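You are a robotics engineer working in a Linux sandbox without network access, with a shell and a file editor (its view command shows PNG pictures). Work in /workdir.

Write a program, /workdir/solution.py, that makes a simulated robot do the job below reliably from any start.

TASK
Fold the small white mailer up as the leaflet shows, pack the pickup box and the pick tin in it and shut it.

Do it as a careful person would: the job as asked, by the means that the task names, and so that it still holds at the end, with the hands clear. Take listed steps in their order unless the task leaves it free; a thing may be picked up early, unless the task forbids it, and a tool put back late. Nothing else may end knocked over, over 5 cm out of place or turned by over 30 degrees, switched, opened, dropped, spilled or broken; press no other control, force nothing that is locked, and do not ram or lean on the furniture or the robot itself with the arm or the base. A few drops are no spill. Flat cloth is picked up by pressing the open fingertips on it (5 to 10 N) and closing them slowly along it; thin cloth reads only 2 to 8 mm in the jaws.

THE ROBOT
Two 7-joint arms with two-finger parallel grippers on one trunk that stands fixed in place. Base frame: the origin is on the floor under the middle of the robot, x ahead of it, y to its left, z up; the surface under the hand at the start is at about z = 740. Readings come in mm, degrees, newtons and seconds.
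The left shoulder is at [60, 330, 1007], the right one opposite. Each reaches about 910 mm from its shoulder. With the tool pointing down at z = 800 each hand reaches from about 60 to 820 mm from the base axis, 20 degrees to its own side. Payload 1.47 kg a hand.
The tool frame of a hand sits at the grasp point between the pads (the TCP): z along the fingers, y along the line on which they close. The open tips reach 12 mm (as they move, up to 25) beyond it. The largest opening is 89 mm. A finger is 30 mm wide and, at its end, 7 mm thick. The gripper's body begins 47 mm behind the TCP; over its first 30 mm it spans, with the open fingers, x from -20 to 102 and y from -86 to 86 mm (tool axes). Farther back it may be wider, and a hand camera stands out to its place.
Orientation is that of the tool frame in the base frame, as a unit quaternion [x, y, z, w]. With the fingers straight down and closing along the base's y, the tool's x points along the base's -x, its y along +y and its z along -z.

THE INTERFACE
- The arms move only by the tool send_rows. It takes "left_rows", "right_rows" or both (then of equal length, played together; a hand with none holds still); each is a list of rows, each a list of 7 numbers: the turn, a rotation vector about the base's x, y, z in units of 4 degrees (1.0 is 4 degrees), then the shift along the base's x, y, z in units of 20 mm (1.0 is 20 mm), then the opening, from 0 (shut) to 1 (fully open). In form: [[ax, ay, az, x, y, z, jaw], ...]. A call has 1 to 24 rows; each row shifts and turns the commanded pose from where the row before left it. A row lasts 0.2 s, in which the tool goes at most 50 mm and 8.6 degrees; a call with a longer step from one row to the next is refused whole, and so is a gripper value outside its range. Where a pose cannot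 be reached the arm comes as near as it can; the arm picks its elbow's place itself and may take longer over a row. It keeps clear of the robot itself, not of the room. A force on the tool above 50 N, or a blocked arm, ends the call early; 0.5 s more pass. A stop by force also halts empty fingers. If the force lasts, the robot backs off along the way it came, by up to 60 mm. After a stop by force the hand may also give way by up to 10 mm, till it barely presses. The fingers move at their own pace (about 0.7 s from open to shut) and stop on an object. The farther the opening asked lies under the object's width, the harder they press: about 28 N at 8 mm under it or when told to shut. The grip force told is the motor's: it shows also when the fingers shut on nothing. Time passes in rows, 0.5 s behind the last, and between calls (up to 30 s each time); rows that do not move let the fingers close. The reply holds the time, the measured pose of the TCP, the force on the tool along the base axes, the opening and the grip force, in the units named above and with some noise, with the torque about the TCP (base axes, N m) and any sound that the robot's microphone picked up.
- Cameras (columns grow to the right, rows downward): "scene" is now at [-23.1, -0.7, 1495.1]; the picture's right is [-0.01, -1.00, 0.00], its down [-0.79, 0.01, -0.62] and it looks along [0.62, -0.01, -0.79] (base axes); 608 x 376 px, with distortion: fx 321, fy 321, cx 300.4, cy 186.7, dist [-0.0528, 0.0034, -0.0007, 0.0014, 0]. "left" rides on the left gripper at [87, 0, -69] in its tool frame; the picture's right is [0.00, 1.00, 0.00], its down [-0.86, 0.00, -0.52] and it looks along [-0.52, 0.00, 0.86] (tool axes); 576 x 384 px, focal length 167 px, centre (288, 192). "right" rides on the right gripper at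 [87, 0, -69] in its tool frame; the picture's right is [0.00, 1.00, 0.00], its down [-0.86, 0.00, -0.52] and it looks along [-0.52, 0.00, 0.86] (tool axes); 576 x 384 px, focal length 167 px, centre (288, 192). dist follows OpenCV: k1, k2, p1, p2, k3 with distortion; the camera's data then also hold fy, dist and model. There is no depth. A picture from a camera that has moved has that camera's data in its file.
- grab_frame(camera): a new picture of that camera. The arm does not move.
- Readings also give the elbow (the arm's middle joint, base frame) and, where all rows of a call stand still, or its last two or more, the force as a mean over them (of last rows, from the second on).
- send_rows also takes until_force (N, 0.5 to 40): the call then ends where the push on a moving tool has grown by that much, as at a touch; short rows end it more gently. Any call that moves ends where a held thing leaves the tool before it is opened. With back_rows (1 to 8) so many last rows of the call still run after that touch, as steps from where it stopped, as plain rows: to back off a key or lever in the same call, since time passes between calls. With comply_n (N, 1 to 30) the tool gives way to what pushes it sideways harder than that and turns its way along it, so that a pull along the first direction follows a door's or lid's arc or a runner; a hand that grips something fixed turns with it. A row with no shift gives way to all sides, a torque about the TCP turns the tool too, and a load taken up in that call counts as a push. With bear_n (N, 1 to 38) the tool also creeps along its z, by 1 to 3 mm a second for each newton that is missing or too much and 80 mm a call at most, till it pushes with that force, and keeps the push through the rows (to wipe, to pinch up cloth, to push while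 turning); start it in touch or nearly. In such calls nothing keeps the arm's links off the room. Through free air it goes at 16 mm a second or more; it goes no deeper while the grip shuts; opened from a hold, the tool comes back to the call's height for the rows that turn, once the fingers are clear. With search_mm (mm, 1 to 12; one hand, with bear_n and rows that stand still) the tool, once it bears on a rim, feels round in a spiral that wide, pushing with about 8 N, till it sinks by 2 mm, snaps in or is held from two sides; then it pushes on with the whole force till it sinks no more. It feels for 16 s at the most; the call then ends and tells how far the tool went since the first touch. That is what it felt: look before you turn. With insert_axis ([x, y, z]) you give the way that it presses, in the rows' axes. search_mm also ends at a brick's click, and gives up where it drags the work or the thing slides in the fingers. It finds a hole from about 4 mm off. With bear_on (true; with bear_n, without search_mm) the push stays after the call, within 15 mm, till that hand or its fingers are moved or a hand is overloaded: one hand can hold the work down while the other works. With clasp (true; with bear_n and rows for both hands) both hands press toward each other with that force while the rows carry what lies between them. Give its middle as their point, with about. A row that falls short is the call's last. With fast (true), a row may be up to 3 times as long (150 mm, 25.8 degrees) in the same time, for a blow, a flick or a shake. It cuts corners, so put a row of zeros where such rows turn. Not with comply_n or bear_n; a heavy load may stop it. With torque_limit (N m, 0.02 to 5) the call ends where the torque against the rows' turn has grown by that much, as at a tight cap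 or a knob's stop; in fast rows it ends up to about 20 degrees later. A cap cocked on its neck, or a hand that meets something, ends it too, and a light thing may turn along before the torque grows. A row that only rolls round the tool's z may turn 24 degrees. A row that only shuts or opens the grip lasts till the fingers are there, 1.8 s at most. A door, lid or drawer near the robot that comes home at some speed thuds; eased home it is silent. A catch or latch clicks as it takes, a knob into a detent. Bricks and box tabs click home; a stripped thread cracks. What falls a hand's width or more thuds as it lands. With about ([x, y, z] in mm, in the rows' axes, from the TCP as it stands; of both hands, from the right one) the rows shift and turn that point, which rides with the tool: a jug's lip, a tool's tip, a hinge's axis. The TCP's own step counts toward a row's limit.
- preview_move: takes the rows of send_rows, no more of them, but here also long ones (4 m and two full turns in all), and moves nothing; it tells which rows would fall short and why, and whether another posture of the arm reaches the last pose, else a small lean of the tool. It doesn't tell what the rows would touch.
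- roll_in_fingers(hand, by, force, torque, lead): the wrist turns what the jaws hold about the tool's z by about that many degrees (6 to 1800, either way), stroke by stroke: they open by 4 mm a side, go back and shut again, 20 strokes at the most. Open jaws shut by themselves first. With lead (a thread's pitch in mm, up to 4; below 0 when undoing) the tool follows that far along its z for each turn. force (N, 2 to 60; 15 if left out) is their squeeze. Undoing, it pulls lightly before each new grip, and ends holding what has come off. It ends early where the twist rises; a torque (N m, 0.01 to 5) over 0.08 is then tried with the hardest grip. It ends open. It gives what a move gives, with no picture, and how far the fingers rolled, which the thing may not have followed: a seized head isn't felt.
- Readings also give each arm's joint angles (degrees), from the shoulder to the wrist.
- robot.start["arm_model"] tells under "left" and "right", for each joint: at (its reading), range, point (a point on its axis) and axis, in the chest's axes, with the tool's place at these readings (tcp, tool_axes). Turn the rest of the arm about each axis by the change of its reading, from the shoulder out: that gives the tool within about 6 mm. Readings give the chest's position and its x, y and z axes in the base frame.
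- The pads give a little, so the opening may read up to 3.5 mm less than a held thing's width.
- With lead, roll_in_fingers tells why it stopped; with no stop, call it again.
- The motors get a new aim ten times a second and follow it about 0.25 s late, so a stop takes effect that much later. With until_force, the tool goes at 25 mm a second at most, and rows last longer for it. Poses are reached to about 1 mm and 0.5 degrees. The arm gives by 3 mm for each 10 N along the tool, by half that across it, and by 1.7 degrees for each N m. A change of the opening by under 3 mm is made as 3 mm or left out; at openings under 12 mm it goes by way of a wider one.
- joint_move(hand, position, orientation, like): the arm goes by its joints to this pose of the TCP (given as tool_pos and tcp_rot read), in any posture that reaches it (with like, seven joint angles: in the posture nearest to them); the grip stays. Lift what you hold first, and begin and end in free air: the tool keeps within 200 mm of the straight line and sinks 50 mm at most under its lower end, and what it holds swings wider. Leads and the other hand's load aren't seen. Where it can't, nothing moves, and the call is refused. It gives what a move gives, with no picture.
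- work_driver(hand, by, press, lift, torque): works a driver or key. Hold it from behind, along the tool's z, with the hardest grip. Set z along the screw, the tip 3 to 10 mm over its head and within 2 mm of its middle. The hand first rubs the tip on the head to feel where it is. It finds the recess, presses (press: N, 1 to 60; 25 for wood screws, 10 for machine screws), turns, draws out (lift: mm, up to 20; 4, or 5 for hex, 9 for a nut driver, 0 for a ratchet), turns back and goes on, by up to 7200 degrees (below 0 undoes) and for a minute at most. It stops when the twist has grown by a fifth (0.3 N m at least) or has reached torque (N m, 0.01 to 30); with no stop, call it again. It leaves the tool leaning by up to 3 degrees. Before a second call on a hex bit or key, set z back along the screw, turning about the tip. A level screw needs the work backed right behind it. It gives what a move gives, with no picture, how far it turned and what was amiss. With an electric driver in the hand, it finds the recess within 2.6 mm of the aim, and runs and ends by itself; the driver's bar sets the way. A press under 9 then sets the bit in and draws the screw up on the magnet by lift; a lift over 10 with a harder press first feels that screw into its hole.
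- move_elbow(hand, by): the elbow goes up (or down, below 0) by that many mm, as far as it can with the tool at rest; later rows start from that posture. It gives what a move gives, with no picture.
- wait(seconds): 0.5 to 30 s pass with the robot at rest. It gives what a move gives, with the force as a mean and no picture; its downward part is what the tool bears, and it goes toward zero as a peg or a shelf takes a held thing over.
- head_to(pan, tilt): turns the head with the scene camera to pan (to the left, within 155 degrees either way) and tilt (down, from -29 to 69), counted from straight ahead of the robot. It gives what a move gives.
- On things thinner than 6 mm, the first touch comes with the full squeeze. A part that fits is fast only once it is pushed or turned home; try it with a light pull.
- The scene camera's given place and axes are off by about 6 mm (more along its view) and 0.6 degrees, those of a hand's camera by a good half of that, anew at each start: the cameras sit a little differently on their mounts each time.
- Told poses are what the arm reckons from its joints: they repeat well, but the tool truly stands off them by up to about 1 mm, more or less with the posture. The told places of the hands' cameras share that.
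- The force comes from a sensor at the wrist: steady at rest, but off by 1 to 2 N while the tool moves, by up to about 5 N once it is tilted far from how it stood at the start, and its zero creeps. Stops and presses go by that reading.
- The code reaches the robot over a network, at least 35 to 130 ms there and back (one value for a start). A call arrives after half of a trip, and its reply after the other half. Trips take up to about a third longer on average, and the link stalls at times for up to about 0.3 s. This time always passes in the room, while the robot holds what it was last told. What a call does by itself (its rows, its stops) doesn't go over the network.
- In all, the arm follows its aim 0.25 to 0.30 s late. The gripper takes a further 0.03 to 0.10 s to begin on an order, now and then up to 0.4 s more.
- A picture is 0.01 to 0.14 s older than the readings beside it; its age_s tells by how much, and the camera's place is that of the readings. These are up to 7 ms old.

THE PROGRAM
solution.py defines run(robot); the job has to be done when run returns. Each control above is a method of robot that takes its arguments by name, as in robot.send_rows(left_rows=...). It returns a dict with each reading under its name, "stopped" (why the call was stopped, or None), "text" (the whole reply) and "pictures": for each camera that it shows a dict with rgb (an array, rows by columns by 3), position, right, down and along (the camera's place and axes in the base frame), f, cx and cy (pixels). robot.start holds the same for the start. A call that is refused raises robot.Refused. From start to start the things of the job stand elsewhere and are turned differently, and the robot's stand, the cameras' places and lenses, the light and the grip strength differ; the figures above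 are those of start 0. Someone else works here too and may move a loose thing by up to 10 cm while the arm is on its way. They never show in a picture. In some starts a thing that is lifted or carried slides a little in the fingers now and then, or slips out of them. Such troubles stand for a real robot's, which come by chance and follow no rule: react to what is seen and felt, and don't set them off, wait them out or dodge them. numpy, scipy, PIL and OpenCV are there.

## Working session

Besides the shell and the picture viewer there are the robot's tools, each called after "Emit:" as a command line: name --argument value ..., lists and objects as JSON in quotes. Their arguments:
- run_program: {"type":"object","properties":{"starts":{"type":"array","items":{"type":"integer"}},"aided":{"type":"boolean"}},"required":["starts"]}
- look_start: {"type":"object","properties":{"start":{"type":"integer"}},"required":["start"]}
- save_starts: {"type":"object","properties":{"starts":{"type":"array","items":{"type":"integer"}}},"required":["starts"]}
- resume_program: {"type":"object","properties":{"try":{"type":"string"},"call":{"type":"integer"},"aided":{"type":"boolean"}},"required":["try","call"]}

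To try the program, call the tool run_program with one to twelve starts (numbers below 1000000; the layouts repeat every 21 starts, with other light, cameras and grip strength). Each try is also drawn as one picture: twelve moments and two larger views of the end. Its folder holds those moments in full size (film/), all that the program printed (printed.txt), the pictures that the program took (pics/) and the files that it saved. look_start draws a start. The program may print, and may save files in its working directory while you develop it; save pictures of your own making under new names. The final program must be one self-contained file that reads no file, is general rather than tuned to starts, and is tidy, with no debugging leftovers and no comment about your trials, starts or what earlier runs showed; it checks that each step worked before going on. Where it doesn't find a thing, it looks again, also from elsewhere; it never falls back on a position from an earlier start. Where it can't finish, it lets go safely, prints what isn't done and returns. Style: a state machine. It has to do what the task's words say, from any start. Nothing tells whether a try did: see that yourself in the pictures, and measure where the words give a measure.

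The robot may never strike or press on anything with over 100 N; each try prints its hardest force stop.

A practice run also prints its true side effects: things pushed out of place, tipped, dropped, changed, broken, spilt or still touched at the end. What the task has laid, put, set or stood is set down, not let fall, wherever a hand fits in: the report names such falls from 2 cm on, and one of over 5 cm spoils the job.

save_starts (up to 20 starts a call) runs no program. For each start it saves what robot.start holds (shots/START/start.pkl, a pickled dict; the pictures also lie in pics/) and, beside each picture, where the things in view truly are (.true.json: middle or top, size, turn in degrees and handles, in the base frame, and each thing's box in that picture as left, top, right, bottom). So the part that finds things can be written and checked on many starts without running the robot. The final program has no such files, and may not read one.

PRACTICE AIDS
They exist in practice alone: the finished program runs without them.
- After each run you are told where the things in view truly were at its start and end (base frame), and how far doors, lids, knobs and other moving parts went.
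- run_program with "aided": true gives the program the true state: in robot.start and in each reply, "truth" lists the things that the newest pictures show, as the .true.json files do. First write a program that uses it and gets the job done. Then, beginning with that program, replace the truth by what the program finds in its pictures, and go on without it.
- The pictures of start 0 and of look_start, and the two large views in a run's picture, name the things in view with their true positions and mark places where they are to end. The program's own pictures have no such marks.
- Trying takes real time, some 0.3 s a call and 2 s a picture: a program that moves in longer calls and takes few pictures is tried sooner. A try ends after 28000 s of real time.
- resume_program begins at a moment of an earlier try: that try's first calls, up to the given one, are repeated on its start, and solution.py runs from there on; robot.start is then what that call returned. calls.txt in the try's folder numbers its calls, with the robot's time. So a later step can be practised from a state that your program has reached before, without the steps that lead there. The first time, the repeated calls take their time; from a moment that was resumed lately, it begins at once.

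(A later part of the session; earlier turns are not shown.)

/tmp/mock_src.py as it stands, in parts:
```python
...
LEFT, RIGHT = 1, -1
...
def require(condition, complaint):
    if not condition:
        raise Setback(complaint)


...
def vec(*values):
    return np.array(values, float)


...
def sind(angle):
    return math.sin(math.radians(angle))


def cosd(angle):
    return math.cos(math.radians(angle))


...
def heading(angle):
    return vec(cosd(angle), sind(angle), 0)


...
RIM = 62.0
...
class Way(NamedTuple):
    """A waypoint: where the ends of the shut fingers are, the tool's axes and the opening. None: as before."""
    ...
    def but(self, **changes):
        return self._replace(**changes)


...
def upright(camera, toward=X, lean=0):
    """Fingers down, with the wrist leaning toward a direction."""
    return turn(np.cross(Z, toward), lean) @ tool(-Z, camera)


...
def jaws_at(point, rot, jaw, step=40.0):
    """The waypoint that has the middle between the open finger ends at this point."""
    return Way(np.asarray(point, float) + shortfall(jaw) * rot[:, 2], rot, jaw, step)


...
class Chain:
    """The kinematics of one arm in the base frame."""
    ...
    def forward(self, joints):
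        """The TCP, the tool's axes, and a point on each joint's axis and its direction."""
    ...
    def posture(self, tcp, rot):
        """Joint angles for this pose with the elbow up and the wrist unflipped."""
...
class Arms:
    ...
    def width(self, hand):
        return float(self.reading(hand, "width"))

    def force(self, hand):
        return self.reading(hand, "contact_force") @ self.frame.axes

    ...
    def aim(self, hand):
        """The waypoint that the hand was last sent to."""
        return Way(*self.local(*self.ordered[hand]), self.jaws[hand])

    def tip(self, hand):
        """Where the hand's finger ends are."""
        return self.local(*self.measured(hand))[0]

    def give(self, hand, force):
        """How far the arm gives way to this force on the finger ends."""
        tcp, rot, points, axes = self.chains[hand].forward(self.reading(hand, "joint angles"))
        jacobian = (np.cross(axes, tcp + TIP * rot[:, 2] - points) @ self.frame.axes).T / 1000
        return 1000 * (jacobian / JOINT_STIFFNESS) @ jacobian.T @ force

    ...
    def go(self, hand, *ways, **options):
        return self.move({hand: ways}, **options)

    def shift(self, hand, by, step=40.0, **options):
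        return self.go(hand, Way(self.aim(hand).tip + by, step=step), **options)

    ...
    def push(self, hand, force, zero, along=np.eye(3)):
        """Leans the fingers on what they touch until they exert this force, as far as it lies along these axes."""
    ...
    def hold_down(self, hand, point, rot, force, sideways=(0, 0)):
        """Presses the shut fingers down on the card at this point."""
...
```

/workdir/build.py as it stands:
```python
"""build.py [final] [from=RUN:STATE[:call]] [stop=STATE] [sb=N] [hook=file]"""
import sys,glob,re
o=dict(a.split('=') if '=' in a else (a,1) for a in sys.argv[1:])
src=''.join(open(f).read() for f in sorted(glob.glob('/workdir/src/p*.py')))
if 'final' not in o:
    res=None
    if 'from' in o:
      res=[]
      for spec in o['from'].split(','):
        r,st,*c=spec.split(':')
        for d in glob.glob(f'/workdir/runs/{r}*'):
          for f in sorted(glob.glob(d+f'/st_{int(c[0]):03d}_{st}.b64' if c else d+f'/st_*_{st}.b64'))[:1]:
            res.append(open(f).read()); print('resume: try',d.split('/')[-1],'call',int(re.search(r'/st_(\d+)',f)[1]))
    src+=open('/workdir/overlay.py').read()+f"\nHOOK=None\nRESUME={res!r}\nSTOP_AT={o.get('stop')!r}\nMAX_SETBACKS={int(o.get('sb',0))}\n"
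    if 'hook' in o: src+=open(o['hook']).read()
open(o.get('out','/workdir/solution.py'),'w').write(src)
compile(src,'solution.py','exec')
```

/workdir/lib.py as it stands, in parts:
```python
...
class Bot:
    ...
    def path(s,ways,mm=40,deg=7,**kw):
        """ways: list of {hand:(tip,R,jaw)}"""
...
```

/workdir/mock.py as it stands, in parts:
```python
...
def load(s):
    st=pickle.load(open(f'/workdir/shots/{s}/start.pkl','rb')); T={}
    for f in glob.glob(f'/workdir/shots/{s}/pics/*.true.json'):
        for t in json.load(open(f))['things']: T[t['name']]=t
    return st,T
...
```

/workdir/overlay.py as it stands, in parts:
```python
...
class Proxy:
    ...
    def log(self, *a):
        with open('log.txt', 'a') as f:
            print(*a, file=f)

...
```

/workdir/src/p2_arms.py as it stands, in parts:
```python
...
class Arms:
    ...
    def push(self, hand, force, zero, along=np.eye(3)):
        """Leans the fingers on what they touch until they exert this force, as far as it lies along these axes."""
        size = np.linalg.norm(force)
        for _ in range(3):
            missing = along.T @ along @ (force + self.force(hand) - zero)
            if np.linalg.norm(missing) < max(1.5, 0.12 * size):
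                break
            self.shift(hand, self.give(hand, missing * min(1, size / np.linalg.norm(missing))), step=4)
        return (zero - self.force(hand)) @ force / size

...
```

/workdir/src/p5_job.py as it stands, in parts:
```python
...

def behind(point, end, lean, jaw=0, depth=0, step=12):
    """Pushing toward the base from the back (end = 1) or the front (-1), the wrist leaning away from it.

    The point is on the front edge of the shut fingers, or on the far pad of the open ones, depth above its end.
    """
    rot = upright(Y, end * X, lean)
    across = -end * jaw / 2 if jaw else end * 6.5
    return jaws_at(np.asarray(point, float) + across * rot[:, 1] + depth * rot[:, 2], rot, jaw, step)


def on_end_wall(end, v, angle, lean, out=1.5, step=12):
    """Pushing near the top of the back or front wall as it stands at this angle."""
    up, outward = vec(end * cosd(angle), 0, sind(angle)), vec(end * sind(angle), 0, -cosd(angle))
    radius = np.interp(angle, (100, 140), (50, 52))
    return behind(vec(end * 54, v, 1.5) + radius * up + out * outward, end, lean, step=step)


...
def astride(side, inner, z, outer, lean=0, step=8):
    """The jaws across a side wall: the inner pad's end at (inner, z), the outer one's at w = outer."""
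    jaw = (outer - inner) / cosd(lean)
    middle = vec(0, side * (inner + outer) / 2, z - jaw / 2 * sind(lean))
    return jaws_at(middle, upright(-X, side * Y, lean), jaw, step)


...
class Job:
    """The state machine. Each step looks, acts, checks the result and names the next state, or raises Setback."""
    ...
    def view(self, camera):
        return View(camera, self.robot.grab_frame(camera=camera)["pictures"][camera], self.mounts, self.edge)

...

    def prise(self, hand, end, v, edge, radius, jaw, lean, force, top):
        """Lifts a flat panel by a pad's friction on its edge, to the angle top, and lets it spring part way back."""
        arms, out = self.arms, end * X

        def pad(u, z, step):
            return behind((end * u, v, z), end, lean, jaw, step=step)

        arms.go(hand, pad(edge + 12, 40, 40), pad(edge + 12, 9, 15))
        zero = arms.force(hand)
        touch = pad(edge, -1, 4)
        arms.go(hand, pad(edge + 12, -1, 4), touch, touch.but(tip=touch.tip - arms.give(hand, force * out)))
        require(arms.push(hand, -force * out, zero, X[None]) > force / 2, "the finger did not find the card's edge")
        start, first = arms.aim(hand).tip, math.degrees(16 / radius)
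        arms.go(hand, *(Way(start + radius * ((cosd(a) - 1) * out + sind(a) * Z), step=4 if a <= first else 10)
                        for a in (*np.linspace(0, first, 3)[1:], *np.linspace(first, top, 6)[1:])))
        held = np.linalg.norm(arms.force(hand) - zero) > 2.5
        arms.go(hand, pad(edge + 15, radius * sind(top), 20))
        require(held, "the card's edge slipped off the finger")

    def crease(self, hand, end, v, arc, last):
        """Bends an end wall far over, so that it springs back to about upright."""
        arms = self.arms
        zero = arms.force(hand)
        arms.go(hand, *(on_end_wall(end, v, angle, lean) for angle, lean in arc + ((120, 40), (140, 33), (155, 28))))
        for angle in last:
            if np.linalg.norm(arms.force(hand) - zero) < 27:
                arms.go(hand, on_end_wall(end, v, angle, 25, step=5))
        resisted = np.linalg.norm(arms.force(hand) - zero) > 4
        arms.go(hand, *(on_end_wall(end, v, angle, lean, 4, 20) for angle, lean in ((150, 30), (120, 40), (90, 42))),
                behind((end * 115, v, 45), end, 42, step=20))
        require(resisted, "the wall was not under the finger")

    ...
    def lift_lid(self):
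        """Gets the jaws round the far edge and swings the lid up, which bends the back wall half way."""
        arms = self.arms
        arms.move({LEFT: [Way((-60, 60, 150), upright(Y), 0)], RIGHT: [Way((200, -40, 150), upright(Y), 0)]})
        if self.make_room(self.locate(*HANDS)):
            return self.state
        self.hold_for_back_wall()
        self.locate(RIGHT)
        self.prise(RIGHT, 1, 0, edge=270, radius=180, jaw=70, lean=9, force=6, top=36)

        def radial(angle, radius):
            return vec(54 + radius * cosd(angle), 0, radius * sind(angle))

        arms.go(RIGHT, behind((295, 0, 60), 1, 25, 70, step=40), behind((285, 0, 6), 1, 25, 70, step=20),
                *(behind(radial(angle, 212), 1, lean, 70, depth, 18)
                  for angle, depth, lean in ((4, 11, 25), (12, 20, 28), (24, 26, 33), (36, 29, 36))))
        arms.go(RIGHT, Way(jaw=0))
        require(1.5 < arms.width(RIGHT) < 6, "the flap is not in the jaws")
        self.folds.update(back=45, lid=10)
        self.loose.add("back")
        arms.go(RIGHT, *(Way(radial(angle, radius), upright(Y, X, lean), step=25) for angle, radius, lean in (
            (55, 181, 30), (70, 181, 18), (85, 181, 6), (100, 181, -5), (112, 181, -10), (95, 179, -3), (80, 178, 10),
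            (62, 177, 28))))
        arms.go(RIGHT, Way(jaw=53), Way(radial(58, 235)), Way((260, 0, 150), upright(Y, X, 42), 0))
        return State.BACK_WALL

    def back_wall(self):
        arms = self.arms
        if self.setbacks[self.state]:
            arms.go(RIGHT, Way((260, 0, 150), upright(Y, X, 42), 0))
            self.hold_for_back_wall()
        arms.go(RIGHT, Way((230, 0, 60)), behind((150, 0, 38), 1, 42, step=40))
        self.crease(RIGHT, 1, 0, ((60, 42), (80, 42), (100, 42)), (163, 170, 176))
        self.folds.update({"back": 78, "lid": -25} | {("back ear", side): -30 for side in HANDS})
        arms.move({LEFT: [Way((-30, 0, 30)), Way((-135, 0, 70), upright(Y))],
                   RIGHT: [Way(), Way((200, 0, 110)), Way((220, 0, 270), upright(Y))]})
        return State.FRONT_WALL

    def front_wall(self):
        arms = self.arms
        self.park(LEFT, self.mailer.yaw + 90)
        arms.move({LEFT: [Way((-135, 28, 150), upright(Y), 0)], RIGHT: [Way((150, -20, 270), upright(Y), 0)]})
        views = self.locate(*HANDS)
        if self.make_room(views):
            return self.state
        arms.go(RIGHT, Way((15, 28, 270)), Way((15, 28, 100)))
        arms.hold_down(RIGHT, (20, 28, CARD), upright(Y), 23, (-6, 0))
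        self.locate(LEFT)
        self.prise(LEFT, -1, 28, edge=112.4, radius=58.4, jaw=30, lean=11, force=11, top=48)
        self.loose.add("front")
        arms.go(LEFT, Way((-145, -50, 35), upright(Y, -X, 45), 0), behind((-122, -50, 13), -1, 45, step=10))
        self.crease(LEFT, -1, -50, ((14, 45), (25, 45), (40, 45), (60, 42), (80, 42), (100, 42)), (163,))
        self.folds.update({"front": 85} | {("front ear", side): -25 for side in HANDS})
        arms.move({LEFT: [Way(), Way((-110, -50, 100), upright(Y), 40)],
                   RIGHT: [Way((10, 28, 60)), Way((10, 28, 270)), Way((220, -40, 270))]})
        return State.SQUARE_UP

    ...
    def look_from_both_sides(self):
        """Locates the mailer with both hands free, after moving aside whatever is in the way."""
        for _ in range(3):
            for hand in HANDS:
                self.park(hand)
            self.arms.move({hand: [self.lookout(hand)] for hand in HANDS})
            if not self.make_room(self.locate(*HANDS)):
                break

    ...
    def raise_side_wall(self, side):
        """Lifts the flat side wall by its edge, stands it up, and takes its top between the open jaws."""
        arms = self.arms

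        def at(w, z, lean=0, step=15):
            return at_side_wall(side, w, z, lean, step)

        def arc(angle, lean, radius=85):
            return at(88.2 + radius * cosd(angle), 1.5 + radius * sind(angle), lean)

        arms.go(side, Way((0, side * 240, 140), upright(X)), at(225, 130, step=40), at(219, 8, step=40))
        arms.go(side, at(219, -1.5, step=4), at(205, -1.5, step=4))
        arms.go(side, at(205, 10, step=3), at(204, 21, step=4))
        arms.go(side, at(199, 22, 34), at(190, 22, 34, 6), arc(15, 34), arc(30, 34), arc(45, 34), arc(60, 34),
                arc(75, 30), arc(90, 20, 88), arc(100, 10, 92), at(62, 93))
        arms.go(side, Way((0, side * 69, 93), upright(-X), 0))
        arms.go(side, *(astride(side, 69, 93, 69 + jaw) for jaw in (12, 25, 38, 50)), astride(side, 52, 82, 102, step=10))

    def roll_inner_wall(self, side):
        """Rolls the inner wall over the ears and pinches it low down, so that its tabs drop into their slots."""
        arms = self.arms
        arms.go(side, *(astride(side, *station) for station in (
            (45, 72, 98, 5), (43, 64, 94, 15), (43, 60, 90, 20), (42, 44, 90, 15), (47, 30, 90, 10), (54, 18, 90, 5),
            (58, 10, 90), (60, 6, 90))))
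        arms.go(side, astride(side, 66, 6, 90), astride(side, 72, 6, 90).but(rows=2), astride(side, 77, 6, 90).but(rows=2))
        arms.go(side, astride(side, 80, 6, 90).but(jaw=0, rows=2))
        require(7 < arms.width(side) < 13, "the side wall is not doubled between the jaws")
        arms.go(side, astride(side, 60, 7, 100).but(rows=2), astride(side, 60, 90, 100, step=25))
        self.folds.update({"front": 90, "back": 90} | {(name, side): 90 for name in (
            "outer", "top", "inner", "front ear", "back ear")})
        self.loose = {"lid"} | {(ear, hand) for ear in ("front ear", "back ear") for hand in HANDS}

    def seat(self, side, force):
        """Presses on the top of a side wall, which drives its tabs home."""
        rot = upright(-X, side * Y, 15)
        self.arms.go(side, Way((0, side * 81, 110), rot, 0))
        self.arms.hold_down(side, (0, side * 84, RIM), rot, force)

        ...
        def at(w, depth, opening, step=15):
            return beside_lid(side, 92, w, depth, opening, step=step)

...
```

```bash
cd /workdir && cat mock.py | head -120; python3 build.py final out=/tmp/sol_final.py; python3 - <<'E'
import sys,pickle; sys.path.insert(0,'/tmp')
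from sol_final import *
st=pickle.load(open('shots/0/start.pkl','rb'))
c=Chain(st,LEFT); print(c.range)
for x,y in ((460,-60),(500,-60),(460,60),(544,0)):
  for w,z,lean in ((215,5,9),(215,10,45),(150,60,40),(100,90,20),(65,93,0),(66,50,20),(85,6,0)):
    o=[]
    for cam in (-X,heading(-150),X):
      rot=upright(cam,Y,lean); tcp=vec(x,y+w,740+z)-24*rot[:,2]
      j=c.posture(tcp,rot); e=np.linalg.norm(c.forward(j)[0]-tcp); er=np.degrees(np.linalg.norm(cv2.Rodrigues(rot@c.forward(j)[1].T)[0]))
      o.append('%s e%.0f/%.0f'%(np.round(j).astype(int),e,er))
    print(x,y,w,z,lean,*o)
E
```

```text
"""kinematic mock: python errors, reach, joint limits, arm-arm distance"""
import os,sys,glob,pickle,json,traceback
src=''.join(open(f).read() for f in sorted(glob.glob('/workdir/src/p*.py')))
open('/tmp/mock_src.py','w').write(src)
exec(compile(src,'/tmp/mock_src.py','exec'))
np.set_printoptions(precision=0,suppress=True,linewidth=200)
def load(s):
    st=pickle.load(open(f'/workdir/shots/{s}/start.pkl','rb')); T={}
    for f in glob.glob(f'/workdir/shots/{s}/pics/*.true.json'):
        for t in json.load(open(f))['things']: T[t['name']]=t
    return st,T
def seg(p,q,r,s):
    a=np.linspace(p,q,8)[:,None]; b=np.linspace(r,s,8)[None]
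    return np.linalg.norm(a-b,axis=2).min()
class Mock:
    class Refused(Exception): pass
    def __init__(s,st):
        s.start=st; s.ch={h:Chain(st,h) for h in HANDS}; s.q={h:np.array(st[NAME[h]+'_joint angles']) for h in HANDS}
        s.p={h:np.array(st[NAME[h]+'_tool_pos']) for h in HANDS}; s.R={h:Rotation.from_quat(st[NAME[h]+'_tcp_rot']).as_matrix() for h in HANDS}
        s.w={h:89 for h in HANDS}; s.t=0; s.bad={}; s.calls=0; s.pics=0; s.trace=[]
    def where(s): return '>'.join([f'{f.name}:{f.lineno}' for f in traceback.extract_stack() if f.name in Job.__dict__ and f.name not in('run','step')][:2])
    def flag(s,k,v):
        k=(s.where(),k); s.bad[k]=max(s.bad.get(k,0),v)
    def ik(s,h):
        c=s.ch[h]; q=s.q[h].copy()
        for k in range(25):
            at,R,P,A=c.forward(q); e=np.r_[(s.p[h]-at)/300,cv2.Rodrigues(s.R[h]@R.T)[0].ravel()]
            if np.abs(e).max()<1e-3: break
            J=np.vstack([np.cross(A,at-P).T/300,A.T]); d=J.T@np.linalg.solve(J@J.T+1e-3*np.eye(6),e)
            q=np.clip(q+np.degrees(d*min(1,.3/np.abs(d).max())),c.range[:,0],c.range[:,1])
        err=np.linalg.norm(e)*300
        if err>3:
            s.flag(NAME[h]+' reach',err)
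            if VERB: print('     reach',s.where(),NAME[h],q,'%.0f'%err)
        if np.abs(q-s.q[h]).max()>28: s.flag(NAME[h]+' jump',np.abs(q-s.q[h]).max())
        s.q[h]=q
    def reply(s):
        r=dict(stopped=None,text='',time_s=s.t); s.calls+=1
        for h in HANDS:
            n=NAME[h]; r.update({n+'_tool_pos':s.p[h].tolist(),n+'_tcp_rot':Rotation.from_matrix(s.R[h]).as_quat().tolist(),n+'_contact_force':[0,0,0],n+'_moment':[0,0,0],n+'_width':s.w[h],n+'_joint angles':s.q[h].tolist()})
        return r
    def gap(s):
        L={}
        for h in HANDS:
            at,R,P,A=s.ch[h].forward(s.q[h]); L[h]=[(P[1],P[3],55),(P[3],P[5],50),(P[5],at-160*R[:,2],45),(at-160*R[:,2],at-70*R[:,2],42),(at+R@vec(30,0,-85),at+R@vec(95,0,-85),16)]
        g=min(seg(a[0],a[1],b[0],b[1])-a[2]-b[2] for a in L[1] for b in L[-1])
        if g<10: s.flag('arms close (10-gap)',10-g)
    def send_rows(s,left_rows=None,right_rows=None,**o):
        rows={LEFT:left_rows,RIGHT:right_rows}; n=len(left_rows or right_rows); assert n<=24
        if left_rows and right_rows: assert len(left_rows)==len(right_rows)
        for k in range(n):
            for h in HANDS:
                if rows[h]:
                    r=np.array(rows[h][k])
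                    if np.linalg.norm(r[3:6])*20>50 or np.linalg.norm(r[:3])*4>8.6: s.flag('LONG ROW',np.linalg.norm(r[3:6])*20)
                    s.p[h]=s.p[h]+r[3:6]*20; s.R[h]=cv2.Rodrigues(np.radians(r[:3]*4))[0]@s.R[h]; s.w[h]=r[6]*89; s.ik(h)
            s.gap(); s.trace.append((s.where(),{h:(s.p[h].copy(),s.R[h].copy(),s.w[h]) for h in HANDS}))
        s.t+=.2*n+.6
        if VERB and os.environ.get('J'): print('  ',s.where(),*[s.q[h] for h in HANDS if rows[h]])
        return s.reply()
    def joint_move(s,hand,position,orientation,like):
        h=LEFT if hand=='left' else RIGHT; s.t+=1+np.abs(s.q[h]-like).max()/45; s.p[h]=np.array(position); s.R[h]=Rotation.from_quat(orientation).as_matrix(); s.q[h]=np.array(like); s.ik(h)
        if VERB: print('   joint_move',hand,s.where(),s.q[h])
        return s.reply()
    def head_to(s,**k): return s.reply()
    def grab_frame(s,camera): s.pics+=1; return dict(pictures={camera:s.start['pictures']['scene']})
def require(c,m):
    if not c and ('room' in m): print('   REQ',m)
VERB=len(sys.argv)==2
class MJob(Job):
    def view(s,c):
        s.robot.pics+=1
        if not hasattr(s,'v'): s.v=View('scene',s.robot.start['pictures']['scene'],s.mounts)
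        return s.v
    def locate(s,*h,**k): s.robot.pics+=len(h); s.arms.frame=s.mailer; return [s.v]
    def bare(s,*a): return True
    def find(s,item,views):
        return s.items.get(item) or Place(*T[item.name]['centre'][:2],T[item.name]['yaw']*(item is BOX))
    def step(s):
        if VERB: print(s.state.name,'t %.0f'%s.robot.t)
        return super().step()
    def set_down(s,h,item,pt):
        if s.state.value<State.PACK_BOX.value: print('   moved',item.name,'in',s.state.name,'to',np.array(s.arms.frame))
        return super().set_down(h,item,pt)
def fit(views,faces,tint,place,calibrate=False,**k):
    if len(faces)>30: m=T['small white mailer']; return Place(*m['centre'][:2],wrap(m['yaw']+90)),1
    return place,1
View.share_of=lambda *a:1
if __name__=='__main__':
  for s in map(int,sys.argv[1:]) if len(sys.argv)>1 else range(21):
    st,T=load(s); r=Mock(st); j=MJob(r); j.run()
    print('start',s,'edge',j.edge,'turned',np.array(j.layout.turned),'square',np.array(j.layout.square),'t %.0f calls %d pics %d'%(r.t,r.calls,r.pics))
    for k,v in r.bad.items(): print('     ',*k,'%.0f'%v)
[[-175.  175.]
 [-116.  118.]
 [-175.  175.]
 [  -3.  181.]
 [-175.  175.]
 [ -95.  178.]
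 [-175.  175.]]
460 -60 215 5 9 [  -1   15   21  139    8   24 -167] e0/0 [  -1   15   21  139    8   24 -137] e0/0 [ -1  15  21 139   8  24  13] e0/0
460 -60 215 10 45 [ -70   58   66  142  -21   21 -173] e0/0 [ -62   43   64  142   20   21 -173] e0/0 [-21  21  26 137  64  41 -53] e0/0
460 -60 150 60 40 [ -56   34   73  142   22   20 -173] e2/16 [ -22   14   40  138   60   35 -173] e0/12 [ -7  12  25 137  63  38 -37] e0/0
460 -60 100 90 20 [   4    9   27  131   25   33 -170] e0/0 [   4    9   27  131   25   33 -140] e0/0 [  4   9  27 131  25  33  10] e0/0
460 -60 65 93 0 [  19   17   22  115   -8   49 -135] e0/0 [  19   17   22  115   -8   49 -105] e0/0 [ 19  17  22 115  -8  49  45] e0/0
460 -60 66 50 20 [   4   18   31  129   18   25 -163] e0/0 [   4   18   31  129   18   25 -133] e0/0 [  4  18  31 129  18  25  17] e0/0
460 -60 85 6 0 [  22   25   16  121  -11   36 -135] e0/0 [  22   25   16  121  -11   36 -105] e0/0 [ 22  25  16 121 -11  36  45] e0/0
500 -60 215 5 9 [  -1   20   20  131    4   28 -166] e0/0 [  -1   20   20  131    4   28 -136] e0/0 [ -1  20  20 131   4  28  14] e0/0
500 -60 215 10 45 [ -65   60   65  133  -20   25 -173] e0/0 [ -54   44   59  133   21   25 -173] e0/0 [-31  29  36 130  53  37 -44] e0/0
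500 -60 150 60 40 [ -54   43   69  134   -1   22 -173] e0/0 [ -29   22   46  131   47   32 -173] e0/4 [-14  19  31 130  55  37 -32] e0/0
500 -60 100 90 20 [   1   15   27  124   19   35 -168] e0/0 [   2   15   27  124   19   35 -138] e0/0 [  1  15  27 124  19  35  12] e0/0
500 -60 65 93 0 [  19   23   19  107   -9   51 -137] e0/0 [  19   23   19  107   -9   51 -107] e0/0 [ 19  23  19 107  -9  51  43] e0/0
500 -60 66 50 20 [   4   24   29  122   14   28 -162] e0/0 [   4   23   28  122   14   28 -132] e0/0 [  4  24  29 122  14  28  18] e0/0
500 -60 85 6 0 [  21   30   14  113  -11   39 -138] e0/0 [  21   30   14  113  -11   39 -108] e0/0 [ 21  30  14 113 -11  39  42] e0/0
460 60 215 5 9 [ -39   14   42  144    0   26 -173] e0/5 [ -11   11   16  143   14   27 -158] e0/0 [-11  11  16 143  14  27  -8] e0/0
460 60 215 10 45 [ -91   70   71  136  -36   43 -173] e0/0 [ -79   44   63  138    6   36 -173] e0/1 [-32  22  18 134  50  51 -56] e0/0
460 60 150 60 40 [ -42   11   40  139   49   46 -173] e0/48 [ -33   10   32  139   51   47 -173] e0/20 [-15   9  13 139  54  49 -45] e0/0
460 60 100 90 20 [  -2    1   17  139   31   39 -173] e0/16 [   0    1   16  139   31   39 -159] e0/0 [  0   1  16 139  31  39  -9] e0/0
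460 60 65 93 0 [   7    5   21  130   -3   44 -151] e0/0 [   7    5   21  130   -3   44 -121] e0/0 [  7   5  21 130  -3  44  29] e0/0
460 60 66 50 20 [ -25   11   46  139   24   28 -173] e0/8 [  -3    9   24  139   32   30 -157] e0/0 [ -3   9  24 139  32  30  -7] e0/0
460 60 85 6 0 [   8   16   16  135   -9   30 -149] e0/0 [   8   16   16  135   -9   30 -119] e0/0 [  8  16  16 135  -9  30  31] e0/0
544 0 215 5 9 [  -9   24   19  124    2   32 -173] e0/0 [  -7   24   18  124    4   32 -144] e0/0 [ -7  24  18 124   4  32   6] e0/0
544 0 215 10 45 [ -69   67   67  122  -26   37 -173] e0/0 [ -55   46   53  123   16   35 -173] e0/0 [-38  35  36 121  39  42 -39] e0/0
544 0 150 60 40 [ -59   49   68  125   -9   32 -173] e0/0 [ -34   27   43  123   37   38 -173] e0/2 [-23  24  30 123  45  42 -30] e0/0
544 0 100 90 20 [  -8   19   28  119   17   39 -173] e0/1 [  -4   18   24  119   19   39 -145] e0/0 [ -4  18  24 119  18  39   5] e0/0
544 0 65 93 0 [  13   23   17  106   -8   52 -146] e0/0 [  13   23   17  106   -8   52 -116] e0/0 [ 13  23  17 106  -8  52  34] e0/0
544 0 66 50 20 [  -2   25   27  118   14   33 -170] e0/0 [  -2   25   26  118   14   33 -140] e0/0 [ -2  25  27 118  14  33  10] e0/0
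544 0 85 6 0 [  15   31   13  111  -10   39 -146] e0/0 [  15   31   13  111  -10   39 -116] e0/0 [ 15  31  13 111 -10  39  34] e0/0
```

```bash
cd /workdir && cp -r src src_048 && python3 - <<'E'
import re
p='src/p5_job.py'; s=open(p).read()
def rep(a,b,n=1):
    global s
    assert s.count(a)>=1,a
    if n==1: assert s.count(a)==1,(a,s.count(a))
    s=s.replace(a,b)
rep('''def behind(point, end, lean, jaw=0, depth=0, step=12):
    """Pushing toward the base from the back (end = 1) or the front (-1), the wrist leaning away from it.

    The point is on the front edge of the shut fingers, or on the far pad of the open ones, depth above its end.
    """
    rot = upright(Y, end * X, lean)
    across = -end * jaw / 2 if jaw else end * 6.5
    return jaws_at(np.asarray(point, float) + across * rot[:, 1] + depth * rot[:, 2], rot, jaw, step)
''','''def behind(point, out, lean, jaw=0, depth=0, step=12):
    """Pushing toward the base from the direction out, the wrist leaning away from it.

    The point is on the front edge of the shut fingers, or on the far pad of the open ones, depth above its end.
    """
    rot = upright(Y if out[0] else X, out, lean)
    across = np.sign(rot[:, 1] @ out) * (-jaw / 2 if jaw else 6.5)
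    return jaws_at(np.asarray(point, float) + across * rot[:, 1] + depth * rot[:, 2], rot, jaw, step)
''')
rep("out * outward, end, lean, step=step)","out * outward, end * X, lean, step=step)")
a=s.index("    def prise("); b=s.index("    def crease(")
s=s[:a]+'''    def prise(self, hand, edge, out, radius, jaw, lean, force, top):
        """Lifts a flat panel by a pad's friction on its edge, to the angle top, and lets it spring part way back."""
        arms = self.arms

        def pad(clear, z, step):
            return behind(edge + clear * out + z * Z, out, lean, jaw, step=step)

        arms.go(hand, pad(12, 40, 40), pad(12, 9, 15))
        zero = arms.force(hand)
        touch = pad(0, -1, 4)
        arms.go(hand, pad(12, -1, 4), touch, touch.but(tip=touch.tip - arms.give(hand, force * out)))
        require(arms.push(hand, -force * out, zero, out[None]) > force / 2, "the finger did not find the card's edge")
        start, first = arms.aim(hand).tip, math.degrees(16 / radius)
        arms.go(hand, *(Way(start + radius * ((cosd(a) - 1) * out + sind(a) * Z), step=4 if a <= first else 10)
                        for a in (*np.linspace(0, first, 3)[1:], *np.linspace(first, top, 6)[1:])), Way(rows=2))
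        load = arms.force(hand)
        arms.go(hand, pad(15, radius * sind(top), 20), Way(rows=2))
        require(np.linalg.norm(load - arms.force(hand)) > 0.8, "the card's edge slipped off the finger")

'''+s[b:]
rep("behind((end * 115, v, 45), end, 42, step=20))","behind((end * 115, v, 45), end * X, 42, step=20))")
rep("self.prise(RIGHT, 1, 0, edge=270, radius=180,","self.prise(RIGHT, vec(270, 0, 0), X, radius=180,")
rep("behind((295, 0, 60), 1, 25, 70, step=40), behind((285, 0, 6), 1, 25, 70, step=20)","behind((295, 0, 60), X, 25, 70, step=40), behind((285, 0, 6), X, 25, 70, step=20)")
rep("behind(radial(angle, 212), 1, lean,","behind(radial(angle, 212), X, lean,")
rep("behind((150, 0, 38), 1, 42, step=40)","behind((150, 0, 38), X, 42, step=40)")
rep("self.prise(LEFT, -1, 28, edge=112.4, radius=58.4,","self.prise(LEFT, vec(-112.4, 28, 0), -X, radius=58.4,")
rep("behind((-122, -50, 13), -1, 45, step=10)","behind((-122, -50, 13), -X, 45, step=10)")
rep('''        arms.go(side, Way((0, side * 240, 140), upright(X)), at(225, 130, step=40), at(219, 8, step=40))
        arms.go(side, at(219, -1.5, step=4), at(205, -1.5, step=4))
        arms.go(side, at(205, 10, step=3), at(204, 21, step=4))
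        arms.go(side, at(199, 22, 34), at(190, 22, 34, 6), arc(15, 34), arc(30, 34), arc(45, 34), arc(60, 34),
                arc(75, 30), arc(90, 20, 88), arc(100, 10, 92), at(62, 93))
''','''        arms.go(side, Way((0, side * 215, 140), upright(X), 30))
        self.prise(side, vec(0, side * 211, 0), side * Y, radius=122, jaw=30, lean=11, force=5, top=52)
        arms.go(side, at(232, 90, 10, 40), at(225, 24, 34, 30), at(190, 22, 34))
        arms.go(side, arc(15, 34), arc(30, 34), arc(45, 34), arc(60, 34), arc(75, 30), arc(90, 20, 88),
                arc(100, 10, 92), at(62, 93))
''')
rep('''            (58, 10, 90), (60, 6, 90))))
        arms.go(side, astride(side, 66, 6, 90), astride(side, 72, 6, 90).but(rows=2), astride(side, 77, 6, 90).but(rows=2))
        arms.go(side, astride(side, 80, 6, 90).but(jaw=0, rows=2))
        require(7 < arms.width(side) < 13, "the side wall is not doubled between the jaws")
''','''            (58, 10, 90), (60, 8, 90))))
        arms.go(side, astride(side, 66, 8, 90), astride(side, 72, 8, 90).but(rows=2), astride(side, 77, 8, 90).but(rows=2))
        arms.go(side, astride(side, 80, 8, 90).but(jaw=0, rows=2))
        require(7 < arms.width(side) < 13, "the side wall is not doubled between the jaws")
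        heard = arms.clicks
        for _ in range(8):
            arms.shift(side, arms.give(side, -5 * Z), step=4)
            if arms.force(side)[2] > 33 or arms.tip(side)[2] < 3.5:
                break
        arms.go(side, astride(side, 80, arms.tip(side)[2], 90).but(jaw=0))
        require(arms.clicks > heard, "the tabs did not click home")
''')
rep('''        self.arms.go(side, Way((0, side * 81, 110), rot, 0))
        self.arms.hold_down(side, (0, side * 84, RIM), rot, force)''','''        self.arms.go(side, Way((0, side * 80, 110), rot, 0))
        self.arms.hold_down(side, (0, side * 80, RIM), rot, force, (0, -side * 3))''')
open(p,'w').write(s)
E
python3 build.py from=048:LEFT_WALL
```

```text
resume: try 048_start16 call 132
resume: try 048_start9 call 132
resume: try 048_start0 call 109
```

Emit:
resume_program --try "048_start0" --call 109 --aided true

```text
start 0: the program ran to its end; ended at 219 s after 21 calls; force stops 0; side effects: none; picture: runs/049_start0/film.png
truly, at the start (base frame, mm): small white mailer middle [568.0, -66.0, 741.0], turned -94.0 degrees; pickup box middle [579.0, 262.0, 749.0], turned -73.0 degrees; small white mailer inside top [572.0, -66.0, 743.0], turned -94.0 degrees; pick tin middle [594.0, -343.0, 748.0], turned -3.0 degrees; small white mailer right inner wall middle [555.0, -248.0, 741.0], turned to 0.0 degrees (shut 90.0, open 0.0); small white mailer right wall top middle [557.0, -216.0, 741.0], turned to 0.0 degrees (shut 90.0, open 0.0); small white mailer right outer wall middle [560.0, -183.0, 741.0], turned to -0.0 degrees (shut 90.0, open 0.0); small white mailer right front ear middle [478.0, -168.0, 741.0], turned to -0.0 degrees (shut 90.0, open 0.0); small white mailer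 right back ear middle [642.0, -180.0, 741.0], turned to 0.0 degrees (shut 90.0, open 0.0); small white mailer front wall middle [485.0, -59.0, 741.0], turned to 0.0 degrees (shut 90.0, open 0.0); small white mailer right lid wing middle [726.0, -176.0, 741.0], turned to 0.0 degrees (shut 90.0, open 0.0); small white mailer back wall middle [652.0, -72.0, 741.0], turned to -0.0 degrees (shut 90.0, open 0.0); small white mailer lid middle [733.0, -78.0, 741.0], turned to -0.0 degrees (shut 90.0, open 0.0); lamp jewel middle [448.0, -230.0, 585.0], turned -90.0 degrees; small white mailer left front ear middle [494.0, 49.0, 741.0], turned to -0.0 degrees (shut 90.0, open 0.0); amplifier chassis middle [520.0, 455.0, 624.0], turned -90.0 degrees
truly, at the end (base frame, mm): small white mailer middle [493.0, -44.0, 741.0], turned -90.0 degrees; pickup box middle [579.0, 262.0, 749.0], turned -73.0 degrees; small white mailer inside top [497.0, -44.0, 743.0], turned -90.0 degrees; pick tin middle [594.0, -343.0, 748.0], turned -3.0 degrees; small white mailer right front ear middle [454.0, -134.0, 775.0], turned to 78.8 degrees (shut 90.0, open 0.0); small white mailer right back ear middle [539.0, -135.0, 777.0], turned to 76.6 degrees (shut 90.0, open 0.0); small white mailer right outer wall middle [493.0, -162.0, 742.0], turned to 0.1 degrees (shut 90.0, open 0.0); small white mailer right lid wing middle [609.0, -142.0, 833.0], turned to 0.0 degrees (shut 90.0, open 0.0); small white mailer front wall middle [431.0, -45.0, 770.0], turned to 74.6 degrees (shut 90.0, open 0.0); small white mailer back wall middle [560.0, -44.0, 768.0], turned to 62.7 degrees (shut 90.0, open 0.0); small white mailer right wall top middle [493.0, -195.0, 742.0], turned to 0.0 degrees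 (shut 90.0, open 0.0); small white mailer lid middle [609.0, -44.0, 833.0], turned to -14.4 degrees (shut 90.0, open 0.0); small white mailer right inner wall middle [494.0, -228.0, 742.0], turned to 0.0 degrees (shut 90.0, open 0.0); small white mailer left front ear middle [453.0, 44.0, 775.0], turned to 80.8 degrees (shut 90.0, open 0.0); small white mailer left back ear middle [538.0, 45.0, 777.0], turned to 80.2 degrees (shut 90.0, open 0.0); small white mailer tuck flap middle [661.0, -44.0, 891.0], turned to -0.7 degrees (shut 90.0, open 0.0)
truly, parts that move: small white mailer right inner wall turns from 90 (shut) to 0 (open) degrees: 0 at the start, 0 to 0 on the way, 0 at the end; small white mailer right wall top turns from 90 (shut) to 0 (open) degrees: 0 at the start, 0 to 0 on the way, 0 at the end; small white mailer right outer wall turns from 90 (shut) to 0 (open) degrees: -0 at the start, -0 to 0.5 on the way, 0.1 at the end; small white mailer right front ear turns from 90 (shut) to 0 (open) degrees: -0 at the start, -57 to 156.2 on the way, 78.8 at the end; small white mailer right back ear turns from 90 (shut) to 0 (open) degrees: 0 at the start, -28.7 to 152 on the way, 76.6 at the end; small white mailer front wall turns from 90 (shut) to 0 (open) degrees: 0 at the start, 0 to 155.6 on the way, 74.6 at the end; small white mailer right lid wing turns from 90 (shut) to 0 (open) degrees: 0 at the start, 0 to 0 on the way, 0 at the end; small white mailer back wall turns from 90 (shut) to 0 (open) degrees: -0 at the start, -0 to 147.9 on the way, 62.7 at the end
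call 128 LEFT_WALL: the card's edge slipped off the finger
stop before LEFT_WALL call 130 t 219.2 L=-14 B=63 F=75 lbe=80 rbe=77 rfe=79 lfe=81 lo=1
end t 219.2 calls 130 T=-1 L=-14 B=63 F=75 lbe=80 rbe=77 rfe=79 lfe=81 lo=1
```

```bash
cd /workdir; ls runs | tail -2; python3 lg.py 049 | cut -c1-190
```

```text
048_start9
049_start0
##### 049_start0
===== LEFT_WALL after call 109 L=-14 B=63 F=75 lbe=80 rbe=77 rfe=79 lfe=81
   fit 0.89   locate: err 0.6,-0.2,-0.1 before 1.0,-1.7,-0.2
   fit 0.88   locate: err 1.4,-1.0,-0.0 before 0.6,-0.2,-0.1
127 raise_side_wall:1219>prise:940  |L -1,146,99 F-0,0,0 w30.0 |hF2,1,22 # lo=1
!!!!! SETBACK the card's edge slipped off the finger
===== LEFT_WALL after call 130 L=-14 B=63 F=75 lbe=80 rbe=77 rfe=79 lfe=81 lo=1
```

```bash
cd /workdir && python3 lg.py 049 120 130 -v | cut -c1-190; grep prise runs/048_start0/log.txt | cut -c1-170
```

```text
##### 049_start0
120 left_wall:1261>steady:963  |R -1,-31,8 F2,3,20 #
121 left_wall:1261>steady:963  |R -1,-31,8 F2,3,20 #
122 left_wall:1261>steady:963  |R -1,-31,8 F3,1,22 #
123 locate:877 left #
   fit ['left'] 34 494,-45,-0 share 0.88
   locate: err 1.4,-1.0,-0.0 before 0.6,-0.2,-0.1
124 left_wall:1263>raise_side_wall:1218  |L 0,216,139 F0.0,0.0,0 w30.0 |r -2,-30,8 F2,1,22 #
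125 raise_side_wall:1219>prise:934  |L -0,209,12 F-0,0,0 w30.0 |r -2,-30,8 F3,1,22 #
126 raise_side_wall:1219>prise:937  |L 1,196,5 F1,6,7 w30.8 |r -2,-30,8 F3,1,22 #
127 raise_side_wall:1219>prise:940  |L -1,146,99 F-0,0,0 w30.0 |r -2,-30,8 F2,1,22 # lo=1
128 raise_side_wall:1219>prise:943  |L 0,212,100 F-0,0,0 w30.0 |r -2,-30,8 F2,1,22 #
!!!!! SETBACK the card's edge slipped off the finger
129 let_go:923  |L 0,229,188 F-0,-0,0 w42.0 |r -2,-30,8 F2,1,22 #
130 let_go:923  |R -3,-61,92 F1,1,-0 w12.0 #
===== LEFT_WALL after call 130 L=-14 B=63 F=75 lbe=80 rbe=77 rfe=79 lfe=81 lo=1
31 36.9 lift_lid:1117>prise:934  |l -20.9,0.2,5.2 F-1.4,1.5,15.5 w0.0 |R 246.6,0.1,8.1 F-0.2,0.4,-0.3 w70.0 # 
32 39.2 lift_lid:1117>prise:937  |l -20.9,0.2,5.2 F-1.3,1.7,15.3 w0.0 |R 233.0,1.3,0.3 F6.0,0.3,4.0 w71.5 # 
33 42.6 lift_lid:1117>prise:940  |l -21.8,-0.3,5.1 F-2.4,1.0,16.5 w0.0 |R 198.3,-0.1,104.2 F5.8,0.5,2.4 w71.5 # M@490,17,741,-65,0 T=7 L=26 B=8
34 43.8 lift_lid:1117>prise:943  |l -21.9,-0.3,5.1 F-3.3,0.3,17.0 w0.0 |R 250.1,-0.1,104.6 F-0.3,0.5,-0.3 w70.0 # T=0 B=-0 L=5
55 82.5 front_wall:1157>prise:934  |L -110.4,28.5,11.4 F-0.4,-0.1,0.5 w30.0 |r 23.7,25.7,3.0 F6.8,2.8,19.8 w0.0 # M@488,17,741,-65,0
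56 84.8 front_wall:1157>prise:937  |L -97.7,29.6,5.1 F-9.8,2.2,4.0 w31.5 |r 23.6,25.7,3.0 F6.7,2.3,20.4 w0.0 # 
57 85.6 front_wall:1157>prise:938  |L -97.6,29.6,5.1 F-10.1,2.3,2.4 w31.5 |r 23.6,25.7,3.0 F6.6,2.5,20.5 w0.0 # 
58 88.0 front_wall:1157>prise:940  |L -76.3,29.1,49.9 F-9.4,1.0,4.8 w31.5 |r 23.6,25.6,3.0 F6.6,2.2,20.5 w0.0 # F=50
59 89.2 front_wall:1157>prise:943  |L -113.7,28.5,46.6 F-0.4,-0.1,0.2 w30.0 |r 23.7,25.6,3.0 F6.6,1.9,21.5 w0.0 # F=21
```

```bash
cd /workdir && cat > ed.py <<'E'
"""helper for edits: from ed import *; with F('p5') as f: f.rep(a,b)"""
import glob
class F:
    def __init__(s,k): s.p=glob.glob(f'/workdir/src/{k}*.py')[0]; s.s=open(s.p).read()
    def __enter__(s): return s
    def __exit__(s,t,*a):
        if t is None: open(s.p,'w').write(s.s)
    def rep(s,a,b,n=1):
        assert s.s.count(a)==n,(a,s.s.count(a)); s.s=s.s.replace(a,b)
    def between(s,a,b,new):
        i=s.s.index(a); j=s.s.index(b,i+1); s.s=s.s[:i]+new+s.s[j:]
E
python3 - <<'E'
from ed import *
with F('p5') as f:
    f.rep('''        touch = pad(0, -1, 4)
        arms.go(hand, pad(12, -1, 4), touch, touch.but(tip=touch.tip - arms.give(hand, force * out)))
        require(arms.push(hand, -force * out, zero, out[None]) > force / 2, "the finger did not find the card's edge")
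''','''        touch = pad(0, 0, 4)
        arms.go(hand, pad(12, 0, 4), touch, touch.but(tip=touch.tip - arms.give(hand, force * out)))
        require(arms.push(hand, -force * out - 2 * Z, zero, np.array([out, Z])) > 0.6 * force,
                "the finger did not find the card's edge")
''')
    f.rep("radius=122, jaw=30, lean=11, force=5","radius=122, jaw=70, lean=5, force=6")
    f.rep("Way((0, side * 215, 140), upright(X), 30)","Way((0, side * 190, 140), upright(X), 70)")
    f.rep("radius=180, jaw=70, lean=9,","radius=180, jaw=70, lean=6,")
    f.rep("radius=58.4, jaw=30, lean=11,","radius=58.4, jaw=30, lean=9,")
with F('p2') as f:
    f.rep("for _ in range(3):\n            missing","for _ in range(4):\n            missing")
    f.rep("max(1.5, 0.12 * size)","max(1.2, 0.12 * size)")
E
python3 build.py from=048:LEFT_WALL
```

```text
resume: try 048_start16 call 132
resume: try 048_start9 call 132
resume: try 048_start0 call 109
```

Emit:
resume_program --try "048_start0" --call 109 --aided true

```text
start 0: the program ran to its end; ended at 220 s after 22 calls; force stops 0; side effects: none; picture: runs/050_start0/film.png
truly, at the start (base frame, mm): small white mailer middle [568.0, -66.0, 741.0], turned -94.0 degrees; pickup box middle [579.0, 262.0, 749.0], turned -73.0 degrees; small white mailer inside top [572.0, -66.0, 743.0], turned -94.0 degrees; pick tin middle [594.0, -343.0, 748.0], turned -3.0 degrees; small white mailer right inner wall middle [555.0, -248.0, 741.0], turned to 0.0 degrees (shut 90.0, open 0.0); small white mailer right wall top middle [557.0, -216.0, 741.0], turned to 0.0 degrees (shut 90.0, open 0.0); small white mailer right outer wall middle [560.0, -183.0, 741.0], turned to -0.0 degrees (shut 90.0, open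 0.0); small white mailer right front ear middle [478.0, -168.0, 741.0], turned to -0.0 degrees (shut 90.0, open 0.0); small white mailer right back ear middle [642.0, -180.0, 741.0], turned to 0.0 degrees (shut 90.0, open 0.0); small white mailer front wall middle [485.0, -59.0, 741.0], turned to 0.0 degrees (shut 90.0, open 0.0); small white mailer right lid wing middle [726.0, -176.0, 741.0], turned to 0.0 degrees (shut 90.0, open 0.0); small white mailer back wall middle [652.0, -72.0, 741.0], turned to -0.0 degrees (shut 90.0, open 0.0); small white mailer lid middle [733.0, -78.0, 741.0], turned to -0.0 degrees (shut 90.0, open 0.0); lamp jewel middle [448.0, -230.0, 585.0], turned -90.0 degrees; small white mailer left front ear middle [494.0, 49.0, 741.0], turned to -0.0 degrees (shut 90.0, open 0.0); amplifier chassis middle [520.0, 455.0, 624.0], turned -90.0 degrees
truly, at the end (base frame, mm): small white mailer middle [493.0, -45.0, 741.0], turned -90.0 degrees; pickup box middle [579.0, 262.0, 749.0], turned -73.0 degrees; small white mailer inside top [497.0, -45.0, 743.0], turned -90.0 degrees; pick tin middle [594.0, -343.0, 748.0], turned -3.0 degrees; small white mailer right front ear middle [454.0, -134.0, 775.0], turned to 78.8 degrees (shut 90.0, open 0.0); small white mailer right back ear middle [539.0, -135.0, 777.0], turned to 76.7 degrees (shut 90.0, open 0.0); small white mailer right outer wall middle [493.0, -163.0, 742.0], turned to 0.1 degrees (shut 90.0, open 0.0); small white mailer right lid wing middle [609.0, -143.0, 833.0], turned to 0.0 degrees (shut 90.0, open 0.0); small white mailer front wall middle [431.0, -45.0, 770.0], turned to 74.6 degrees (shut 90.0, open 0.0); small white mailer back wall middle [560.0, -44.0, 768.0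], turned to 62.7 degrees (shut 90.0, open 0.0); small white mailer right wall top middle [493.0, -195.0, 742.0], turned to 0.0 degrees (shut 90.0, open 0.0); small white mailer lid middle [609.0, -44.0, 833.0], turned to -14.4 degrees (shut 90.0, open 0.0); small white mailer right inner wall middle [494.0, -228.0, 742.0], turned to 0.0 degrees (shut 90.0, open 0.0); small white mailer left front ear middle [453.0, 44.0, 775.0], turned to 80.9 degrees (shut 90.0, open 0.0); small white mailer left back ear middle [538.0, 45.0, 777.0], turned to 80.2 degrees (shut 90.0, open 0.0); small white mailer tuck flap middle [661.0, -44.0, 891.0], turned to -0.7 degrees (shut 90.0, open 0.0)
truly, parts that move: small white mailer right inner wall turns from 90 (shut) to 0 (open) degrees: 0 at the start, 0 to 0 on the way, 0 at the end; small white mailer right wall top turns from 90 (shut) to 0 (open) degrees: 0 at the start, 0 to 0 on the way, 0 at the end; small white mailer right outer wall turns from 90 (shut) to 0 (open) degrees: -0 at the start, -0 to 0.1 on the way, 0.1 at the end; small white mailer right front ear turns from 90 (shut) to 0 (open) degrees: -0 at the start, -0 to 78.8 on the way, 78.8 at the end; small white mailer right back ear turns from 90 (shut) to 0 (open) degrees: 0 at the start, 0 to 76.7 on the way, 76.7 at the end; small white mailer front wall turns from 90 (shut) to 0 (open) degrees: 0 at the start, 0 to 74.7 on the way, 74.6 at the end; small white mailer right lid wing turns from 90 (shut) to 0 (open) degrees: 0 at the start, 0 to 0 on the way, 0 at the end; small white mailer back wall turns from 90 (shut) to 0 (open) degrees: -0 at the start, -0 to 62.7 on the way, 62.7 at the end
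call 129 LEFT_WALL: the card's edge slipped off the finger
stop before LEFT_WALL call 131 t 219.8 L=-14 B=63 F=75 lbe=80 rbe=77 rfe=79 lfe=81 lo=2 lt=-1
end t 219.8 calls 131 T=-1 L=-14 B=63 F=75 lbe=80 rbe=77 rfe=79 lfe=81 lo=2 lt=-1 li=-1
```

```bash
cd /workdir; python3 lg.py 050 124 -v | cut -c1-190
```

```text
##### 050_start0
124 locate:877 left #
   fit ['left'] 34 494,-45,-0 share 0.88
   locate: err 1.1,-1.2,-0.1 before 0.8,-0.8,-0.2
125 left_wall:1264>raise_side_wall:1219  |L -0,190,140 F-0,-0,0 w70.5 |r -2,-31,8 F2,2,20 #
126 raise_side_wall:1220>prise:934  |L -0,187,6 F-0,0,1 w70.5 |r -2,-31,8 F2,2,21 #
127 raise_side_wall:1220>prise:937  |L 0,176,-2 F0,7,3 w71.5 |r -2,-31,8 F2,2,20 #
128 raise_side_wall:1220>prise:941  |L -1,124,94 F-0,0,0 w70.5 |r -2,-31,8 F2,2,21 # M@493,-45,0,0 lo=2 lt=-1 li=-1
129 raise_side_wall:1220>prise:944  |L -1,191,93 F-0,0,0 w70.5 |r -2,-31,8 F2,2,21 #
!!!!! SETBACK the card's edge slipped off the finger
130 let_go:923  |L -1,198,183 F-0,0,0 w82.0 |r -2,-31,8 F2,2,21 #
131 let_go:923  |R -4,-63,92 F1,1,-0 w12.0 #
===== LEFT_WALL after call 131 L=-14 B=63 F=75 lbe=80 rbe=77 rfe=79 lfe=81 lo=2 lt=-1
```

```bash
cd /workdir && cat > h2.py <<'E'

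def raise_side_wall(self, side):
    arms = self.arms; hand=side; out=side*Y; edge=vec(0,side*211,0); radius=122
    arms.go(side, Way((0, side * 190, 140), upright(X), 70))
    for jaw,lean,force,inw in ((70,5,6,0),(70,5,6,0.25)):
        def pad(clear, z, step): return behind(edge + clear * out + z * Z, out, lean, jaw, step=step)
        arms.go(hand, pad(12, 40, 40), pad(12, 9, 15))
        zero = arms.force(hand)
        touch = pad(0, 0, 4)
        arms.go(hand, pad(12, 0, 4))
        arms.go(hand, pad(4, 0, 4))
        arms.go(hand, touch)
        arms.go(hand, touch.but(tip=touch.tip - arms.give(hand, force * out)))
        arms.push(hand, -force * out - 2 * Z, zero, np.array([out, Z]))
        start = arms.aim(hand).tip
        self.robot.log('aim', start, 'give', arms.give(hand, force*out))
        for a in (1.5,3,6,9,13,18,24,31,38,45,52):
            r = radius - inw*a
            arms.go(hand, Way(start + (r*cosd(a) - radius) * out + r*sind(a) * Z, step=4))
            if a>8 and np.linalg.norm(arms.force(hand)-zero)<0.7: break
        self.view('left')
        arms.go(hand, pad(15, 100, 20))
        if a==52: break
    raise SystemExit
Job.raise_side_wall = raise_side_wall
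E
python3 build.py from=048:LEFT_WALL hook=h2.py
```

```text
resume: try 048_start16 call 132
resume: try 048_start9 call 132
resume: try 048_start0 call 109
```

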